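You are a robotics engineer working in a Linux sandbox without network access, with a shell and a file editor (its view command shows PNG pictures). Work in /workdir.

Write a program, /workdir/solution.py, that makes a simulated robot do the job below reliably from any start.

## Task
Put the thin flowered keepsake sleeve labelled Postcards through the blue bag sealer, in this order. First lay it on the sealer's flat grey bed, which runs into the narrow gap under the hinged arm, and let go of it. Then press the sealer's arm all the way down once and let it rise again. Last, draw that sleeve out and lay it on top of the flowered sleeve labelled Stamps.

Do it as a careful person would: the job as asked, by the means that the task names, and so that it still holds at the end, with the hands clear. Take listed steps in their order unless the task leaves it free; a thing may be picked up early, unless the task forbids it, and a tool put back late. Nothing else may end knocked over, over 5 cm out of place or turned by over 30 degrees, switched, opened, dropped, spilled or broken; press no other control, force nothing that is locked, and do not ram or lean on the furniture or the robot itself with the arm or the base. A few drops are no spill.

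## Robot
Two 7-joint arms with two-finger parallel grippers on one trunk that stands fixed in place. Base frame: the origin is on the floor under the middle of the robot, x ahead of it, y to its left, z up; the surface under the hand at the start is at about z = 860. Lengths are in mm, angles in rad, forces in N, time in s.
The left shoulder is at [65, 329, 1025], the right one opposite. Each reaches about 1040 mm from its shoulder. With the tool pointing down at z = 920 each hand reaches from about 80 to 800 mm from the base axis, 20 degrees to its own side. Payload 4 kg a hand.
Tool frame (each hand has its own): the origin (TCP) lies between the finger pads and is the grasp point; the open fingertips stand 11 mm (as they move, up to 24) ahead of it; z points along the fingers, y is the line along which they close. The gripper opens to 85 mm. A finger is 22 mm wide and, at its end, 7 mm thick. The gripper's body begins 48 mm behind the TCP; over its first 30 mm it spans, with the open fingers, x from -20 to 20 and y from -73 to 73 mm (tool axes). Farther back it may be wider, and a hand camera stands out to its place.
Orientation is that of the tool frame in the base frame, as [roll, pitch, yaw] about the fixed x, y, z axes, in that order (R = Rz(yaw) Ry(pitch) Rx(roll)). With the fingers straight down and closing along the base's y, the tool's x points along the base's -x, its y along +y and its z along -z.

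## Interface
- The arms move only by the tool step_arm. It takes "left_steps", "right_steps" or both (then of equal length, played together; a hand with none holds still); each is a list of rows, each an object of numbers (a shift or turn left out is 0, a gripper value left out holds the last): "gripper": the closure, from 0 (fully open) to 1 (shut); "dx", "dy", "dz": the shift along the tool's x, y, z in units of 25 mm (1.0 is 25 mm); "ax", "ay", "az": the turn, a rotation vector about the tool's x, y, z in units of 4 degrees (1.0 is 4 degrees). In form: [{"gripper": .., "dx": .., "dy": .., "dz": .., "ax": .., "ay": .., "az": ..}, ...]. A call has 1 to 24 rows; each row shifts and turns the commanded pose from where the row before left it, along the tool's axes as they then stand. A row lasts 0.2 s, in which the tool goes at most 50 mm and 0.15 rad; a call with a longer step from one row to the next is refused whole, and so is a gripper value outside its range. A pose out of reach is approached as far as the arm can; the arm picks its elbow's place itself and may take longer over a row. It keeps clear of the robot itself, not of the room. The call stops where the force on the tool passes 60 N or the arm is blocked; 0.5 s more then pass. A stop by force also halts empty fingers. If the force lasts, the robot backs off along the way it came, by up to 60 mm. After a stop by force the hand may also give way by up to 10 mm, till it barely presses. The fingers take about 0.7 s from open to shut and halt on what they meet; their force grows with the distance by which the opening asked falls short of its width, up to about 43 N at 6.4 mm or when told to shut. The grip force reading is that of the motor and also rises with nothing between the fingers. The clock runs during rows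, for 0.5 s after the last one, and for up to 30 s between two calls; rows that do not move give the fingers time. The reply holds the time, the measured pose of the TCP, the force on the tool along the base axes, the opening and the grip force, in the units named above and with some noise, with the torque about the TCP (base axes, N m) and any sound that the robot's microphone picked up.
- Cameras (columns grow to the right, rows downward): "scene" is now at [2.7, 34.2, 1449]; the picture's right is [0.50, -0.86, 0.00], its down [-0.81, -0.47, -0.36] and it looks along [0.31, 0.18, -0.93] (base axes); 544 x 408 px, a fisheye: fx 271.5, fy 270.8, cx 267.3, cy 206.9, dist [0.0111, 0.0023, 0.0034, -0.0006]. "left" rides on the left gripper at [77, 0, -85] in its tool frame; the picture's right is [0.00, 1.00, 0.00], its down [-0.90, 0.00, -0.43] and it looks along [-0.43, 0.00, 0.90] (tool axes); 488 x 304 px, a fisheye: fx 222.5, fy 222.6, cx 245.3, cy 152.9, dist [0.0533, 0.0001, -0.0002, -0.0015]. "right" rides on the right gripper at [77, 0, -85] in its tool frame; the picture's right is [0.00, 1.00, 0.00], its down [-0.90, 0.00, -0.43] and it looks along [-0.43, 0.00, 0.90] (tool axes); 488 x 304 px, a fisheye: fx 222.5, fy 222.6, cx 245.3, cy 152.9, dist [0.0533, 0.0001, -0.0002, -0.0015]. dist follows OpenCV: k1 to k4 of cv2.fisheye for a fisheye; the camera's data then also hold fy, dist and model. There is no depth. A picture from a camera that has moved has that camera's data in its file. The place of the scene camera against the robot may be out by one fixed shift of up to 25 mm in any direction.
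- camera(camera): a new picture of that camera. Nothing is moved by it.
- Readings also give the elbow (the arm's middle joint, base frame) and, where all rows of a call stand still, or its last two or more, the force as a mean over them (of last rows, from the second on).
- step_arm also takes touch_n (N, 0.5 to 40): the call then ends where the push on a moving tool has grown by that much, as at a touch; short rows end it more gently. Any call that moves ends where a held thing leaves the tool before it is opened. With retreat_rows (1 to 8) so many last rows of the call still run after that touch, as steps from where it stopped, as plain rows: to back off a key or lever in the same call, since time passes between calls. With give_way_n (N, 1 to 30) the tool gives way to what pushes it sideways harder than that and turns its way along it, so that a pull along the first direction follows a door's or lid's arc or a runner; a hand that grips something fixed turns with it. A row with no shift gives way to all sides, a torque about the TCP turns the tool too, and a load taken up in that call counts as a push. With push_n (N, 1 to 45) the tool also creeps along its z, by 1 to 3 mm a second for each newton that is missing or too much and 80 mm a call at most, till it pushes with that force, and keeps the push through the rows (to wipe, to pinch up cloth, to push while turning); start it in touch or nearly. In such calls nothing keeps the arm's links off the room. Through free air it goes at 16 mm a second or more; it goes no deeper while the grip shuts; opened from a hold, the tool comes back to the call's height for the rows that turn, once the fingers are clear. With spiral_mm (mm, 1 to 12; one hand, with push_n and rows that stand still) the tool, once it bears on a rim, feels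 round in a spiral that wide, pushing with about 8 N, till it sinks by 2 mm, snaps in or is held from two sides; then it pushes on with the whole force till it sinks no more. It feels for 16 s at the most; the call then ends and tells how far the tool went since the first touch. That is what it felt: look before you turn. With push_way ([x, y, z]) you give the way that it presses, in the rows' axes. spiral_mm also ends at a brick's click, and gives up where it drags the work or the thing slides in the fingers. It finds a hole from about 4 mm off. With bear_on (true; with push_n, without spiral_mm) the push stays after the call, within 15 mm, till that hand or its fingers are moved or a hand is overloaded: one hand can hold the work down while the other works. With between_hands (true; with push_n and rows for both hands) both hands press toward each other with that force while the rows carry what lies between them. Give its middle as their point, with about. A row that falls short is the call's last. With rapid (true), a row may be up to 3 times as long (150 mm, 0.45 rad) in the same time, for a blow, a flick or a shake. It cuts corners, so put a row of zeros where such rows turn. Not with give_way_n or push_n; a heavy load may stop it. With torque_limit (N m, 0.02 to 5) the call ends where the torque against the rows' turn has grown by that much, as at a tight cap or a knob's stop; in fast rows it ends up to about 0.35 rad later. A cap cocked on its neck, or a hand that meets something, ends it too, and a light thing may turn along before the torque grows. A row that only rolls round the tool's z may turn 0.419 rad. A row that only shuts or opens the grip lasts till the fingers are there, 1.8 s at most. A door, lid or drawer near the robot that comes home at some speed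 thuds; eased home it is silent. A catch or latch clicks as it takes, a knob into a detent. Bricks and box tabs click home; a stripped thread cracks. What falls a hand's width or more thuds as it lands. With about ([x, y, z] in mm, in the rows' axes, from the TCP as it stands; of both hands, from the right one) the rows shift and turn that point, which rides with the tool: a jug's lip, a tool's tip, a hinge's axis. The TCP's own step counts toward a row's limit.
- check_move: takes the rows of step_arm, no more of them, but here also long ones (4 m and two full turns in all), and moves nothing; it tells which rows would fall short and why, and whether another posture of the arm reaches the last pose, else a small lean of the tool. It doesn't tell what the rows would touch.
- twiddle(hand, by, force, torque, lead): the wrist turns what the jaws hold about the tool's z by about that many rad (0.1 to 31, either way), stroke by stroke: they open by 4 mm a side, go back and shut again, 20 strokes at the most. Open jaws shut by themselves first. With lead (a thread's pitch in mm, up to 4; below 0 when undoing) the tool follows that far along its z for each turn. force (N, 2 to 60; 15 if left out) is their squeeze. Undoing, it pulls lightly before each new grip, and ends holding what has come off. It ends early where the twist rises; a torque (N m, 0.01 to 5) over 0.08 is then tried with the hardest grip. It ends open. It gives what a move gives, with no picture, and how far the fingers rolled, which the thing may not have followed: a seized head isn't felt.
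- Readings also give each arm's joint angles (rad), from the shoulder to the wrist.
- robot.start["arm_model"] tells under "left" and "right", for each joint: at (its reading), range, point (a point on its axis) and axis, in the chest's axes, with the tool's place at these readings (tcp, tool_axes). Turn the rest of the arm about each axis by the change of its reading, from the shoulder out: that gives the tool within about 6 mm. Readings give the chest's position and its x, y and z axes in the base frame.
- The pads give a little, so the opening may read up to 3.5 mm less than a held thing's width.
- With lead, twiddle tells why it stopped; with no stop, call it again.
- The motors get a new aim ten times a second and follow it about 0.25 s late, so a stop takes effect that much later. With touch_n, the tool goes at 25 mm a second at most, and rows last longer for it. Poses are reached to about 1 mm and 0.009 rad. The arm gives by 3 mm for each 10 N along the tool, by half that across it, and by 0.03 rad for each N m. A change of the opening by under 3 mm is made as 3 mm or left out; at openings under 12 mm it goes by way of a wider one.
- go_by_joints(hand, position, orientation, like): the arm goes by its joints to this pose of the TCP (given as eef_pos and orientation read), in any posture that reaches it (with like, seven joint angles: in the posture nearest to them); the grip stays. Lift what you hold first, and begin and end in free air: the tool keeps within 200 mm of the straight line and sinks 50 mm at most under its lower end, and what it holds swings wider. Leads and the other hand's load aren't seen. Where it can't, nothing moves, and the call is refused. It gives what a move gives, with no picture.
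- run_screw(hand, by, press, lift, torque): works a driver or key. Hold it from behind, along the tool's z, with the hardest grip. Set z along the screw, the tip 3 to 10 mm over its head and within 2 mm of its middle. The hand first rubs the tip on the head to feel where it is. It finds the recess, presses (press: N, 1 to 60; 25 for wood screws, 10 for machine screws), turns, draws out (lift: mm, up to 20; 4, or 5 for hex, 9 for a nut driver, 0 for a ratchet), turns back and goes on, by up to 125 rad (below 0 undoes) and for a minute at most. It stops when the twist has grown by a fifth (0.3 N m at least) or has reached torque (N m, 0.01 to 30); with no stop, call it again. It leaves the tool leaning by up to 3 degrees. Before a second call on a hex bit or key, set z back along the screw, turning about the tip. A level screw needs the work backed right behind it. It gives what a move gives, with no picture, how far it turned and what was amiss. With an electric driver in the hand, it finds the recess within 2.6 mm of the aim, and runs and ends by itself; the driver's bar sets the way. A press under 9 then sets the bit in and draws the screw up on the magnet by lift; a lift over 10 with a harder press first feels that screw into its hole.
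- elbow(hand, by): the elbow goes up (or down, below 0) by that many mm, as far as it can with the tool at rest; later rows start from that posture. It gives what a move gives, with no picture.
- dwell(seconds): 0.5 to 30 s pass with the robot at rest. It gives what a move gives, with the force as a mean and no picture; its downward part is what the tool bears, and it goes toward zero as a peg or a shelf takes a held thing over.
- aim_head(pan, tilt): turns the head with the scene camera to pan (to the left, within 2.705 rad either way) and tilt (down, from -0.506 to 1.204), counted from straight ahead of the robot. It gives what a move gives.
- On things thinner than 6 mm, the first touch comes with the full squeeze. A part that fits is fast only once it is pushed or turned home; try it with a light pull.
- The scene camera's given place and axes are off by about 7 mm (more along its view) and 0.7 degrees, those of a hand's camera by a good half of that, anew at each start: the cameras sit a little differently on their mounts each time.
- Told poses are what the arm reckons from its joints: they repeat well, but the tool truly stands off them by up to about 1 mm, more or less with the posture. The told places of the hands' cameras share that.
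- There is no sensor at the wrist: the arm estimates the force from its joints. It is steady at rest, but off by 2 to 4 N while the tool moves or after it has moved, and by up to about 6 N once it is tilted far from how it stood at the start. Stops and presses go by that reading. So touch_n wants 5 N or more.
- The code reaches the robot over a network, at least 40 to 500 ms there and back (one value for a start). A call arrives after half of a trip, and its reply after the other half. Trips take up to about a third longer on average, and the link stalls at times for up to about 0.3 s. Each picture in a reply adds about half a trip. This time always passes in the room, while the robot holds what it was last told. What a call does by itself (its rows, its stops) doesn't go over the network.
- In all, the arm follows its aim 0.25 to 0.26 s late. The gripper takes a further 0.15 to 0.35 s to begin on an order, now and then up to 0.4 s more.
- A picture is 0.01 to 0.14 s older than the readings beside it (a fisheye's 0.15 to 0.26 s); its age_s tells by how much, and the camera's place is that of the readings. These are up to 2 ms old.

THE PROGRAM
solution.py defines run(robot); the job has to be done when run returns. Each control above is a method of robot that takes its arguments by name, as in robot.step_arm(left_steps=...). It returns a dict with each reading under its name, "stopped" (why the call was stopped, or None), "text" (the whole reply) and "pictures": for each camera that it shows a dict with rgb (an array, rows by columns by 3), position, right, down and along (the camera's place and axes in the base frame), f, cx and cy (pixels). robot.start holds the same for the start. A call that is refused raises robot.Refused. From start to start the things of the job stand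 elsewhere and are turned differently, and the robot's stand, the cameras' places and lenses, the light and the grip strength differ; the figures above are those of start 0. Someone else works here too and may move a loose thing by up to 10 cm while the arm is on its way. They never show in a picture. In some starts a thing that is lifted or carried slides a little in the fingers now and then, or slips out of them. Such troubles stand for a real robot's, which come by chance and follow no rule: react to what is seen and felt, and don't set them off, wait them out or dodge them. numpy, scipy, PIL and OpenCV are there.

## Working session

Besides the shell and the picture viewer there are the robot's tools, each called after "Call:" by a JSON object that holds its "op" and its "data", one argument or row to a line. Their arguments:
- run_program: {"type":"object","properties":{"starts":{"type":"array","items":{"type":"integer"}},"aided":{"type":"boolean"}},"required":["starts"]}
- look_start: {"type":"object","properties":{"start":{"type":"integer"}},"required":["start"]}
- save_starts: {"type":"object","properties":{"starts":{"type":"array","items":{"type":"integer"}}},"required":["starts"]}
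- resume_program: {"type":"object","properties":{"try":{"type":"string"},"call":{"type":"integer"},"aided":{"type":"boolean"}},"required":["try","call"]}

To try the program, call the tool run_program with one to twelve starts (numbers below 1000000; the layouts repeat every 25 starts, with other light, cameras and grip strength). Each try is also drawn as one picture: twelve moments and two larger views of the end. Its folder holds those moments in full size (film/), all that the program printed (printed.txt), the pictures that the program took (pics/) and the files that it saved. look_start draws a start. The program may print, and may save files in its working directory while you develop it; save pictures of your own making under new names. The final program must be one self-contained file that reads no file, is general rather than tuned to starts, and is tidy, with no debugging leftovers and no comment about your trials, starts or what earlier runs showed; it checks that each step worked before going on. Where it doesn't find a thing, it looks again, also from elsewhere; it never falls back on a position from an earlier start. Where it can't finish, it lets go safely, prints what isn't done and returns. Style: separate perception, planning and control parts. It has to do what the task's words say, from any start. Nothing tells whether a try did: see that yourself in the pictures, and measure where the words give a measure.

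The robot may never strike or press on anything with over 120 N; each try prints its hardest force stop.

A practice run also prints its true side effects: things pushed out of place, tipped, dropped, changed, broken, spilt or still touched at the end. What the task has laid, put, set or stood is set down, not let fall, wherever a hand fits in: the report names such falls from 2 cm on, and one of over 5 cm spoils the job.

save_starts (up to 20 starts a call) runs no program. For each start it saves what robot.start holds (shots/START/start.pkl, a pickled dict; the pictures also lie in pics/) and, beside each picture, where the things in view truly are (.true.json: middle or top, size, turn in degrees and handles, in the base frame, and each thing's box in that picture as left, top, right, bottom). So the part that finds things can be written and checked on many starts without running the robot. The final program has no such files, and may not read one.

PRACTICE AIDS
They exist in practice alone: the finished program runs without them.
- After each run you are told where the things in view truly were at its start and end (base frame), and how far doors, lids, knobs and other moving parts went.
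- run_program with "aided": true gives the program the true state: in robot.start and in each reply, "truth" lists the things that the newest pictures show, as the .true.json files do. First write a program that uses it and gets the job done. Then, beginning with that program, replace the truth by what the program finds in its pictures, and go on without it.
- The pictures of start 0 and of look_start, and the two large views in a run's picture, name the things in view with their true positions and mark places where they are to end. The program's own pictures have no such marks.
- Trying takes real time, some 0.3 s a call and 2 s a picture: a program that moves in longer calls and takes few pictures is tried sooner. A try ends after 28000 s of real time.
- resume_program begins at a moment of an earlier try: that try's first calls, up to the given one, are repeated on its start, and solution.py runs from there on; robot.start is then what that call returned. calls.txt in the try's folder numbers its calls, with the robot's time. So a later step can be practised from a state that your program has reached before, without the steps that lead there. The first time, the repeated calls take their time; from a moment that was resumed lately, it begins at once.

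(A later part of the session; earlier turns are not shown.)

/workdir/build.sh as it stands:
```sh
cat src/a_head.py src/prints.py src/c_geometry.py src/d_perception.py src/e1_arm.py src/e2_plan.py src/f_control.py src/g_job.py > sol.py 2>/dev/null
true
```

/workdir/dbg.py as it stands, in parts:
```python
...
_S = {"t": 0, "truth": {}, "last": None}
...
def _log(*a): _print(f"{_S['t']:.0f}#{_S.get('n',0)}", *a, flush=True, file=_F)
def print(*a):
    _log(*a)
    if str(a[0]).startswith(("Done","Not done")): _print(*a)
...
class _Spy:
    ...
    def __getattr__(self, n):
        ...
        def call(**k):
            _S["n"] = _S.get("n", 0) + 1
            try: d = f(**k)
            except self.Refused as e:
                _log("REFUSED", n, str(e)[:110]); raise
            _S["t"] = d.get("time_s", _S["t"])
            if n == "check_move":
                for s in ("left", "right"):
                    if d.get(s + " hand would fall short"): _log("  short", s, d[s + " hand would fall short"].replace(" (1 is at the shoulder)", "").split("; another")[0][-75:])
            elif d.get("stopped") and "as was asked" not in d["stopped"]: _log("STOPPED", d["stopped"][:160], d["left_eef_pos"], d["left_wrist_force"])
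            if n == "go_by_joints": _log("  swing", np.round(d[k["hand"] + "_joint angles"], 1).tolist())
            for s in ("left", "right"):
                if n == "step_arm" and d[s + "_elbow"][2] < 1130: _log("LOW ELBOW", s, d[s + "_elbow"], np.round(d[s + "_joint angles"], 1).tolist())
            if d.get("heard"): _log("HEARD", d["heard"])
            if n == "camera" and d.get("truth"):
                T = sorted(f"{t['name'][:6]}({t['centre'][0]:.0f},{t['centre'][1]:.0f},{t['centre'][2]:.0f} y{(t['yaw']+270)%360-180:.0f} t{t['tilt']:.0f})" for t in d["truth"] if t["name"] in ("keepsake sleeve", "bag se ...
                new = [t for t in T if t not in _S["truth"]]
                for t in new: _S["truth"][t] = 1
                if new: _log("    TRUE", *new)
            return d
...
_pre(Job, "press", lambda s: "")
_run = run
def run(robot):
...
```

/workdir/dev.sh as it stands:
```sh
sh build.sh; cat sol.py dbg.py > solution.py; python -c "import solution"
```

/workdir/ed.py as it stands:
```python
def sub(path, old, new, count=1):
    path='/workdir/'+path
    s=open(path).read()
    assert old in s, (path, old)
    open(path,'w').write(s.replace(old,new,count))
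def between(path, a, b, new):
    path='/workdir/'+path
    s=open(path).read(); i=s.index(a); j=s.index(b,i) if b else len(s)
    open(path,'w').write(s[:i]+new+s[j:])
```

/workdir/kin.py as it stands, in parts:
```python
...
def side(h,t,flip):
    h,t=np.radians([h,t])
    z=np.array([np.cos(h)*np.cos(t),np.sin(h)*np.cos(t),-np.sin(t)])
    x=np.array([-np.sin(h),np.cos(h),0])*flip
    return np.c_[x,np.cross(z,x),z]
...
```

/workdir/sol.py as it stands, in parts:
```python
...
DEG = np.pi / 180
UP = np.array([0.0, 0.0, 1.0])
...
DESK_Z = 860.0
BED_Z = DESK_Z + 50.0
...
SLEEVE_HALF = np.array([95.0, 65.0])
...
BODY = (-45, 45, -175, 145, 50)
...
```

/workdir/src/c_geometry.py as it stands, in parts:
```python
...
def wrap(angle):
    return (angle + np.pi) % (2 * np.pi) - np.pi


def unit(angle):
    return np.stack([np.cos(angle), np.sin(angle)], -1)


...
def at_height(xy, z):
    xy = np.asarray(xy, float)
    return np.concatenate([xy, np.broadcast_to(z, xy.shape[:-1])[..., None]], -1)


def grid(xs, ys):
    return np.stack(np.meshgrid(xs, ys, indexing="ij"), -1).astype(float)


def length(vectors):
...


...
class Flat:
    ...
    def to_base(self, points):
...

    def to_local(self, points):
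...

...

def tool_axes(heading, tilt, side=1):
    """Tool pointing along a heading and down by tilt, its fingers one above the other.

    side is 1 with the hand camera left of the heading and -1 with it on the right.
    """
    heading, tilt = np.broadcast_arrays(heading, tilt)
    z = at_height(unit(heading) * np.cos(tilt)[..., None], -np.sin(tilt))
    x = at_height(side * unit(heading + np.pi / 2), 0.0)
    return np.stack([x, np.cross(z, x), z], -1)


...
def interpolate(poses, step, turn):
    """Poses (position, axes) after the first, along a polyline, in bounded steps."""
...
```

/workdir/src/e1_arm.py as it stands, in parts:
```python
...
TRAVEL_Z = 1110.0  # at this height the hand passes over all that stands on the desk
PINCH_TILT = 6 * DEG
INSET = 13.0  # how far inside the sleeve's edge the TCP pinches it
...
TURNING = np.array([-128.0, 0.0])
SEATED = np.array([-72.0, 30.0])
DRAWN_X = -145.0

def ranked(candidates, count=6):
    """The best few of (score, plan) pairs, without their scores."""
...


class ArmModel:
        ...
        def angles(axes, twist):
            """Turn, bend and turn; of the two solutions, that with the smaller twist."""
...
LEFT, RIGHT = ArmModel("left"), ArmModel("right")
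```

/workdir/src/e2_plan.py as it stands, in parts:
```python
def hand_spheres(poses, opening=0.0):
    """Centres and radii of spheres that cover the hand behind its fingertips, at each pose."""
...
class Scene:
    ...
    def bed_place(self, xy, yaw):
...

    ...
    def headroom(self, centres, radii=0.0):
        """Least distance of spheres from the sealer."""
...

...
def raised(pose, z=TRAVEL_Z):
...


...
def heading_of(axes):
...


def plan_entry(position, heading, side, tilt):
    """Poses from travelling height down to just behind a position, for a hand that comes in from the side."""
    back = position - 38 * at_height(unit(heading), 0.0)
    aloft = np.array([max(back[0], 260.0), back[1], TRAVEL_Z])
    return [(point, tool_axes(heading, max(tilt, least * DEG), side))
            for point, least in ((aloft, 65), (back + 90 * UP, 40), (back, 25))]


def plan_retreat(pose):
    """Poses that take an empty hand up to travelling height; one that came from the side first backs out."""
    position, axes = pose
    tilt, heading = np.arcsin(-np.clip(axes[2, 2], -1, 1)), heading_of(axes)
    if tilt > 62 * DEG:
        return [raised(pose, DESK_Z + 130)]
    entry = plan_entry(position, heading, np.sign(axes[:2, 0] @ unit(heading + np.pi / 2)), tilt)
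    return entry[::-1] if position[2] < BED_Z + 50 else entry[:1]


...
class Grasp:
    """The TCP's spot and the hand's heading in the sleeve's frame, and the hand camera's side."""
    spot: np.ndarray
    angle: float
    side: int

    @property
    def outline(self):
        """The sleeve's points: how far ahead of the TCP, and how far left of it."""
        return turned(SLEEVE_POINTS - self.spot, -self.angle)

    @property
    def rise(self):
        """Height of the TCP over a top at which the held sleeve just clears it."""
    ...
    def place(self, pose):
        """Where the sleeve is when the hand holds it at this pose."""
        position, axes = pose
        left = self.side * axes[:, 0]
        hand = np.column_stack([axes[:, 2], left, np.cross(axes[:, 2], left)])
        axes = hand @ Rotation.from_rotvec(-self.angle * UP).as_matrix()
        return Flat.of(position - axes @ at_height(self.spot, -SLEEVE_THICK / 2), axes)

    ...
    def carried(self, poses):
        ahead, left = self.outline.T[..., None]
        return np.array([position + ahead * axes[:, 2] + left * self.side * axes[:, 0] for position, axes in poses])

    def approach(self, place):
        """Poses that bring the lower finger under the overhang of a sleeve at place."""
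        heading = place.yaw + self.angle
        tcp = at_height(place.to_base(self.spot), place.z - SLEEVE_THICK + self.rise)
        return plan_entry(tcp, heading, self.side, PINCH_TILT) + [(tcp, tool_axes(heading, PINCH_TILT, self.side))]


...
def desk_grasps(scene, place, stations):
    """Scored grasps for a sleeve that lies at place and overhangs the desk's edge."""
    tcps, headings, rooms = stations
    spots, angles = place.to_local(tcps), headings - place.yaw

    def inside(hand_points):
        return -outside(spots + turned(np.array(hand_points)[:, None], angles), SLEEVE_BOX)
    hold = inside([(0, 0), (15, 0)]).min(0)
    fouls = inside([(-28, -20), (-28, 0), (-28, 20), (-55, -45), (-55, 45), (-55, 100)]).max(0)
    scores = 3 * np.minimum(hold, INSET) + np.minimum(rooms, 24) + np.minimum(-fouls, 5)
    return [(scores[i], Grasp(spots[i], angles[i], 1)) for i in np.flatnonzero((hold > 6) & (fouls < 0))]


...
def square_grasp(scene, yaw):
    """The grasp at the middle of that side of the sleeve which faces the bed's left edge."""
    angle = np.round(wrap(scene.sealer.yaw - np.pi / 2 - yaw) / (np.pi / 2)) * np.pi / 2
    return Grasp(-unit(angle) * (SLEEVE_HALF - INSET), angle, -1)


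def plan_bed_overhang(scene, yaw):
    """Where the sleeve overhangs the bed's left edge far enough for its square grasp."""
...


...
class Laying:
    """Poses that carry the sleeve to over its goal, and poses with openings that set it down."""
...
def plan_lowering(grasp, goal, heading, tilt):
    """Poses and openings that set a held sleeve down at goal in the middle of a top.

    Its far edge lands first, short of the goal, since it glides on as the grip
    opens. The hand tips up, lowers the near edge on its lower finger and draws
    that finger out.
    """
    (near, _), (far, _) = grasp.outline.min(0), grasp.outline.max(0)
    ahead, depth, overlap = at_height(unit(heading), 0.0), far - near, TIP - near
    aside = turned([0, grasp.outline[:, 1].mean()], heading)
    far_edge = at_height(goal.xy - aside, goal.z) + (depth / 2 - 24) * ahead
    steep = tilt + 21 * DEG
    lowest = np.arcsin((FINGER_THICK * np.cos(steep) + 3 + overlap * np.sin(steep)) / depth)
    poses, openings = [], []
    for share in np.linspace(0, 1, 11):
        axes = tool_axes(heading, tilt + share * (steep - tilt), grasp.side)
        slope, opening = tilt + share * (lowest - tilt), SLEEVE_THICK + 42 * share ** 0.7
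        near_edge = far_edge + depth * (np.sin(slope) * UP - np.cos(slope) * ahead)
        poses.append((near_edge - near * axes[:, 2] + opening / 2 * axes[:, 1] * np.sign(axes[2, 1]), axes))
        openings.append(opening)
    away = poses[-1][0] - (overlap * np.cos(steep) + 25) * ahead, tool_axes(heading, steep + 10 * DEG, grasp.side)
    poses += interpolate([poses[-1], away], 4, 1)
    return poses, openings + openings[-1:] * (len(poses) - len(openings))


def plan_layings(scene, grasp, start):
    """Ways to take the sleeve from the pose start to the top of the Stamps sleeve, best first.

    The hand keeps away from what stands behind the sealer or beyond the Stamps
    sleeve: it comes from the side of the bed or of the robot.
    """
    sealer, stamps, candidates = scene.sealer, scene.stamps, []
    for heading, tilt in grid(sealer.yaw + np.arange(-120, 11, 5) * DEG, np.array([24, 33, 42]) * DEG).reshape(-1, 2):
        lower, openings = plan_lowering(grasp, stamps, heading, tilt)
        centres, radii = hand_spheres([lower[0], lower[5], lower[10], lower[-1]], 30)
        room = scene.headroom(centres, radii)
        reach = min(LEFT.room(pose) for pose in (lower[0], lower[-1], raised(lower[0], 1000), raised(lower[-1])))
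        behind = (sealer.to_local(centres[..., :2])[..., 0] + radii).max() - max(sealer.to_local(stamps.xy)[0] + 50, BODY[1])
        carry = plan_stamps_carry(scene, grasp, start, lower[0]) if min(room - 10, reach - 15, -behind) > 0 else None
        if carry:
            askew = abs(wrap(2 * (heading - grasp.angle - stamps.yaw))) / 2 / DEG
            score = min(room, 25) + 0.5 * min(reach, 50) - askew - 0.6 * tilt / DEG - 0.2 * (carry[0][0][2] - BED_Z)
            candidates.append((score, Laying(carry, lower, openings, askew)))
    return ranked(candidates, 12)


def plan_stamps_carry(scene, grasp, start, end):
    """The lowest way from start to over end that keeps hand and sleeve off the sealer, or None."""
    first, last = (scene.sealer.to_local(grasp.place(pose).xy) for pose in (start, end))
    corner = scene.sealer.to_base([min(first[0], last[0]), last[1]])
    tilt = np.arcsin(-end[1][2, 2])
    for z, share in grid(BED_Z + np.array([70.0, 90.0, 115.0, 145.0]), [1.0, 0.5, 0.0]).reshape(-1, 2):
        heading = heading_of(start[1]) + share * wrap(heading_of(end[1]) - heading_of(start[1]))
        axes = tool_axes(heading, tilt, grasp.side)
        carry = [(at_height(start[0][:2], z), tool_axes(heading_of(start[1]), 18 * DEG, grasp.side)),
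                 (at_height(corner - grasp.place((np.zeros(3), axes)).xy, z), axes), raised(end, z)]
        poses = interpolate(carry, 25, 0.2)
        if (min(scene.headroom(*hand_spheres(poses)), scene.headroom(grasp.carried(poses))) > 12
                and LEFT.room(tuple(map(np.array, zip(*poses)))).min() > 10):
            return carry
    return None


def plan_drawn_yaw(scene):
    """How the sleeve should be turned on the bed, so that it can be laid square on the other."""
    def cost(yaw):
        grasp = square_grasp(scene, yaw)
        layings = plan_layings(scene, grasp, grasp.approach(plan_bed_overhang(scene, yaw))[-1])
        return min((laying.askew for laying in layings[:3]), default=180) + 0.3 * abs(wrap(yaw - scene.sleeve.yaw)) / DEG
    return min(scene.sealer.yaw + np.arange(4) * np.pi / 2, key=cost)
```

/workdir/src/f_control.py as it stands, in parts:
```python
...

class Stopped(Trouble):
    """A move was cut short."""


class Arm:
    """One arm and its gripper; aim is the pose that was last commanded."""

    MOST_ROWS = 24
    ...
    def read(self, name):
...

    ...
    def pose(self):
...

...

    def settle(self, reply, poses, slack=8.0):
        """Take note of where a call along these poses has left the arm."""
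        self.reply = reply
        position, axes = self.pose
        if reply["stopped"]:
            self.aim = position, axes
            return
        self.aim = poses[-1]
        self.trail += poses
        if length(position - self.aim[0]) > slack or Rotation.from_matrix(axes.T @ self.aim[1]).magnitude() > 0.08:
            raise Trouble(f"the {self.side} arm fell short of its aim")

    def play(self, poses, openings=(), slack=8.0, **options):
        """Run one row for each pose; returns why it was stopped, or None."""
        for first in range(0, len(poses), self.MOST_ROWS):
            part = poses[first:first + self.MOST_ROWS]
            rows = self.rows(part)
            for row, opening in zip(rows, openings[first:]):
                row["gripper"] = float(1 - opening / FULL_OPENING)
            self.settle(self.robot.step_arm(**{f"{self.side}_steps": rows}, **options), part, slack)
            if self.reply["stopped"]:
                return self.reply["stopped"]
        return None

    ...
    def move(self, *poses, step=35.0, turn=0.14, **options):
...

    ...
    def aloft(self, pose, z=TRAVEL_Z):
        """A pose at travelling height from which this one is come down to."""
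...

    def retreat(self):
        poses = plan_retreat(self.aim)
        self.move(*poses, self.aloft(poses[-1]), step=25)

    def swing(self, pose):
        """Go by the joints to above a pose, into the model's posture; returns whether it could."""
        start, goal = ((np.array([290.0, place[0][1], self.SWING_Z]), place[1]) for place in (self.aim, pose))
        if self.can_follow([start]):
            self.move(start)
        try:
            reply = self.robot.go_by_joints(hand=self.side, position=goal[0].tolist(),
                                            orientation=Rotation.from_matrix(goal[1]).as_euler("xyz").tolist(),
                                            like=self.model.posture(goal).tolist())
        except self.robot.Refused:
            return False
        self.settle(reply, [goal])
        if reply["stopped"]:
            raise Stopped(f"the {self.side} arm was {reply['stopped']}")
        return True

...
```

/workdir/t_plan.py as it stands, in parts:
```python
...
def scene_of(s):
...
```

```bash
cd /workdir && cp -r src keep/v1 && cat ed.py && python - <<'E'
from ed import *
sub('src/c_geometry.py','''def tool_axes(heading, tilt, side=1):
    """Tool pointing along a heading and down by tilt, its fingers one above the other.

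    side is 1 with the hand camera left of the heading and -1 with it on the right.
    """''','''def tool_axes(heading, tilt):
    """Tool pointing along a heading and down by tilt, its fingers one above the other, its camera on the left."""''')
sub('src/c_geometry.py','at_height(side * unit(heading + np.pi / 2), 0.0)','at_height(unit(heading + np.pi / 2), 0.0)')
P='src/e2_plan.py'
sub(P,'def plan_entry(position, heading, side, tilt):','def plan_entry(position, heading, tilt):')
sub(P,'max(tilt, least * DEG), side))','max(tilt, least * DEG)))')
sub(P,'''    tilt, heading = np.arcsin(-np.clip(axes[2, 2], -1, 1)), heading_of(axes)
    if tilt > 62 * DEG:
        return [raised(pose, DESK_Z + 130)]
    entry = plan_entry(position, heading, np.sign(axes[:2, 0] @ unit(heading + np.pi / 2)), tilt)
''','''    if tilt_of(axes) > 62 * DEG:
        return [raised(pose, DESK_Z + 130)]
    entry = plan_entry(position, heading_of(axes), tilt_of(axes))
''')
sub(P,'''def plan_entry(''','''def tilt_of(axes):
    return np.arcsin(-np.clip(axes[2, 2], -1, 1))


def plan_entry(''')
sub(P,'''    """The TCP's spot and the hand's heading in the sleeve's frame, and the hand camera's side."""''','''    """The TCP's spot and the hand's heading in the sleeve's frame."""''')
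sub(P,'    angle: float\n    side: int\n','    angle: float\n')
sub(P,'''        left = self.side * axes[:, 0]
        hand = np.column_stack([axes[:, 2], left, np.cross(axes[:, 2], left)])
        axes = hand @ Rotation.from_rotvec(-self.angle * UP).as_matrix()
''','''        axes = axes[:, [2, 0, 1]] @ Rotation.from_rotvec(-self.angle * UP).as_matrix()
''')
sub(P,'left * self.side * axes[:, 0]','left * axes[:, 0]')
sub(P,'plan_entry(tcp, heading, self.side, PINCH_TILT) + [(tcp, tool_axes(heading, PINCH_TILT, self.side))]','plan_entry(tcp, heading, PINCH_TILT) + [(tcp, tool_axes(heading, PINCH_TILT))]')
sub(P,'Grasp(spots[i], angles[i], 1)','Grasp(spots[i], angles[i])')
sub(P,'(SLEEVE_HALF - INSET), angle, -1)','(SLEEVE_HALF - INSET), angle)')
sub(P,'(steep - tilt), grasp.side)','(steep - tilt))')
sub(P,' + opening / 2 * axes[:, 1] * np.sign(axes[2, 1]), axes))',' + opening / 2 * axes[:, 1], axes))')
sub(P,'steep + 10 * DEG, grasp.side)','steep + 10 * DEG)')
between(P,'def plan_layings(','def plan_drawn_yaw(','''def plan_layings(scene, grasp, start):
    """Ways to take the sleeve from the pose start to the top of the Stamps sleeve, best first.

    The hand keeps away from what stands behind the sealer or beyond the Stamps
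    sleeve: it comes from the side of the bed or of the robot.
    """
    sealer, stamps, candidates = scene.sealer, scene.stamps, []
    back = max(sealer.to_local(stamps.xy)[0] + 50, BODY[1])
    for heading, tilt in grid(sealer.yaw + np.arange(-120, 11, 5) * DEG, np.array([24, 33, 42]) * DEG).reshape(-1, 2):
        lower, openings = plan_lowering(grasp, stamps, heading, tilt)
        centres, radii = hand_spheres([lower[0], lower[5], lower[10], lower[-1]], 30)
        room = scene.headroom(centres, radii)
        reach = min(LEFT.room(pose) for pose in (lower[0], lower[-1], raised(lower[0], 1000), raised(lower[-1])))
        if room < 12 or reach < 15 or (sealer.to_local(centres[..., :2])[..., 0] + radii).max() > back:
            continue
        rating, carry = plan_stamps_carry(scene, grasp, start, lower[0])
        if carry:
            askew = abs(wrap(2 * (heading - grasp.angle - stamps.yaw))) / 2 / DEG
            score = rating + min(room, 30) + 0.5 * min(reach, 50) - askew - 0.6 * tilt / DEG
            candidates.append((score, Laying(carry, lower, openings, askew)))
    return ranked(candidates, 12)


def plan_stamps_carry(scene, grasp, start, end):
    """A rating and a low way from start to over end that keeps hand and sleeve off the sealer; or (0, None)."""
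    first, last = (scene.sealer.to_local(grasp.place(pose).xy) for pose in (start, end))
    best = (0, None)
    for height, share in grid([70, 90, 115, 145], [1.0, 0.5, 0.0]).reshape(-1, 2):
        axes = tool_axes(heading_of(start[1]) + share * wrap(heading_of(end[1]) - heading_of(start[1])), tilt_of(end[1]))
        corner = scene.sealer.to_base([min(first[0], last[0]), last[1]]) - grasp.place((np.zeros(3), axes)).xy
        carry = [(at_height(xy, BED_Z + height), turn) for xy, turn in (
            (start[0][:2], tool_axes(heading_of(start[1]), 18 * DEG)), (corner, axes), (end[0][:2], end[1]))]
        poses = interpolate(carry, 25, 0.2)
        room = min(scene.headroom(*hand_spheres(poses)), scene.headroom(grasp.carried(poses)))
        rating = 30 + min(room, 25) - 0.2 * height
        if room > 12 and rating > best[0] and LEFT.room(tuple(map(np.array, zip(*poses)))).min() > 10:
            best = (rating, carry)
            if room > 25:
                break
    return best


''')
sub(P,'SEATED','SEATED') if False else None
sub('src/e1_arm.py','SEATED = np.array([-72.0, 30.0])','SEATED = np.array([-72.0, 24.0])')
C='src/f_control.py'
between(C,'    def settle(','    def play(','''    def settle(self, reply, poses, slack=8.0):
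        """Take note of where a call along these poses has left the arm."""
        self.reply = reply
        self.aim = position, axes = self.pose
        if reply["stopped"]:
            return
        if length(position - poses[-1][0]) > slack or Rotation.from_matrix(axes.T @ poses[-1][1]).magnitude() > 0.08:
            raise Short(f"the {self.side} arm fell short of its aim")
        self.aim = poses[-1]
        self.trail += poses

''')
sub(C,'''class Stopped(Trouble):
    """A move was cut short."""
''','''class Stopped(Trouble):
    """A move met something."""


class Short(Trouble):
    """A move ended off its aim."""
''')
between(C,'    def retreat(','    def swing(','''    def retreat(self):
        """Raise the empty hand; once it is above all things, it needn't get farther."""
        poses = plan_retreat(self.aim)
        try:
            self.move(*poses, self.aloft(poses[-1]), step=25)
        except Short:
            if self.aim[0][2] < TRAVEL_Z - 60:
                raise

''')
sub('dbg.py','''            if d.get("heard")''','''            _S["d"] = d if "left_eef_pos" in d else _S.get("d")
            if d.get("heard")''')
sub('dbg.py','''_run = run''','''_settle = Arm.settle
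def _settle2(self, reply, poses, slack=8.0):
    try: _settle(self, reply, poses, slack)
    except Short:
        _log("SHORT", self.side, self.pose[0], poses[-1][0], np.round(self.read("joint angles"), 1).tolist()); raise
Arm.settle = _settle2
_run = run''')
E
grep -n "side" src/e2_plan.py src/g_job.py | grep -v -E "outside|aside|inside|beside" ; sh dev.sh; cat > t_lay.py <<'E'
from t_plan import *
for s in range(25):
    sc=scene_of(s);t1=time.time()
    sc.sleeve=sc.bed_place(SEATED,0.);y=plan_drawn_yaw(sc);g=square_grasp(sc,y)
    st=g.approach(plan_bed_overhang(sc,y))
    Ls=plan_layings(sc,g,st[-1]);l=Ls[0]
    P=interpolate(l.carry,15,.1)
    print(s,f'yaw{y/DEG:.0f} n{len(Ls)} h{heading_of(l.lower[0][1])/DEG:.0f} t{tilt_of(l.lower[0][1])/DEG:.0f} ask{l.askew:.0f} z{l.carry[0][0][2]-910:.0f}',
      f'room carry {sc.headroom(*hand_spheres(P)):.0f} sl {sc.headroom(g.carried(P)):.0f} lay {sc.headroom(*hand_spheres(l.lower,30)):.0f} entry {sc.headroom(*hand_spheres(interpolate(st,10,.1),56)):.0f} retreat {sc.headroom(*hand_spheres(interpolate([l.lower[-1]]+plan_retreat(l.lower[-1]),10,.1),45)):.0f}  {time.time()-t1:.1f}s')
E
python t_lay.py
```

```text
def sub(path, old, new, count=1):
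    path='/workdir/'+path
    s=open(path).read()
    assert old in s, (path, old)
    open(path,'w').write(s.replace(old,new,count))
def between(path, a, b, new):
    path='/workdir/'+path
    s=open(path).read(); i=s.index(a); j=s.index(b,i) if b else len(s)
    open(path,'w').write(s[:i]+new+s[j:])
src/e2_plan.py:73:    """Poses from travelling height down to just behind a position, for a hand that comes in from the side."""
src/e2_plan.py:81:    """Poses that take an empty hand up to travelling height; one that came from the side first backs out."""
src/e2_plan.py:288:    """The grasp at the middle of that side of the sleeve which faces the bed's left edge."""
src/e2_plan.py:339:    sleeve: it comes from the side of the bed or of the robot.
src/g_job.py:109:        if not self.eyes.still_at(arm.side, self.scene.sleeve):
src/g_job.py:234:            self.check_stamps(view, self.eyes.view(arm.side))
0 yaw0 n12 h-75 t33 ask4 z70 room carry 26 sl 24 lay 66 entry 42 retreat 74  7.4s
1 yaw0 n12 h-80 t42 ask2 z90 room carry 23 sl 25 lay 18 entry 42 retreat 17  5.1s
2 yaw0 n12 h-80 t42 ask1 z90 room carry 21 sl 20 lay 42 entry 42 retreat 48  8.7s
3 yaw0 n12 h-105 t42 ask1 z90 room carry 19 sl 22 lay 45 entry 42 retreat 44  8.9s
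4 yaw0 n12 h-120 t24 ask20 z70 room carry 25 sl 28 lay 35 entry 42 retreat 119  6.4s
5 yaw0 n12 h0 t24 ask23 z70 room carry 19 sl 22 lay 75 entry 42 retreat 113  6.0s
6 yaw0 n12 h5 t24 ask6 z70 room carry 19 sl 22 lay 107 entry 42 retreat 119  7.4s
7 yaw0 n12 h-65 t33 ask0 z70 room carry 33 sl 24 lay 91 entry 42 retreat 106  7.6s
8 yaw0 n12 h-85 t42 ask0 z90 room carry 20 sl 21 lay 25 entry 42 retreat 33  7.8s
9 yaw0 n12 h-65 t42 ask1 z90 room carry 30 sl 28 lay 85 entry 42 retreat 92  5.7s
10 yaw0 n12 h-45 t24 ask27 z70 room carry 31 sl 28 lay 222 entry 42 retreat 209  6.6s
11 yaw0 n12 h-35 t42 ask1 z90 room carry 31 sl 28 lay 153 entry 42 retreat 157  8.0s
12 yaw0 n12 h-110 t42 ask2 z90 room carry 20 sl 24 lay 37 entry 42 retreat 34  7.4s
13 yaw0 n12 h-15 t24 ask1 z90 room carry 19 sl 24 lay 54 entry 42 retreat 61  8.4s
14 yaw0 n12 h-85 t42 ask26 z90 room carry 20 sl 21 lay 28 entry 42 retreat 29  8.3s
15 yaw90 n12 h-10 t24 ask2 z90 room carry 19 sl 30 lay 56 entry 42 retreat 58  6.6s
16 yaw90 n12 h-65 t42 ask1 z115 room carry 39 sl 40 lay 60 entry 42 retreat 69  7.0s
17 yaw0 n12 h-25 t42 ask20 z90 room carry 26 sl 27 lay 167 entry 42 retreat 171  8.5s
18 yaw0 n12 h-50 t42 ask11 z90 room carry 30 sl 28 lay 66 entry 42 retreat 74  4.0s
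19 yaw0 n12 h-40 t24 ask3 z70 room carry 19 sl 22 lay 29 entry 42 retreat 45  10.1s
20 yaw0 n12 h-95 t42 ask1 z70 room carry 15 sl 15 lay 33 entry 42 retreat 38  11.8s
21 yaw0 n12 h-5 t24 ask1 z70 room carry 19 sl 22 lay 106 entry 42 retreat 114  11.7s
22 yaw0 n12 h-20 t42 ask31 z90 room carry 28 sl 28 lay 163 entry 42 retreat 171  7.2s
23 yaw90 n12 h-75 t42 ask1 z115 room carry 34 sl 40 lay 51 entry 42 retreat 51  3.5s
24 yaw0 n12 h10 t24 ask18 z70 room carry 19 sl 22 lay 125 entry 42 retreat 139  6.8s
```

```bash
cd /workdir && sed -i 's/^DRAWN_X = -145.0/DRAWN_X = -152.0/' src/e1_arm.py && sh dev.sh && python -c "import solution" && rm -f log.txt; nproc
```

```text
2
```

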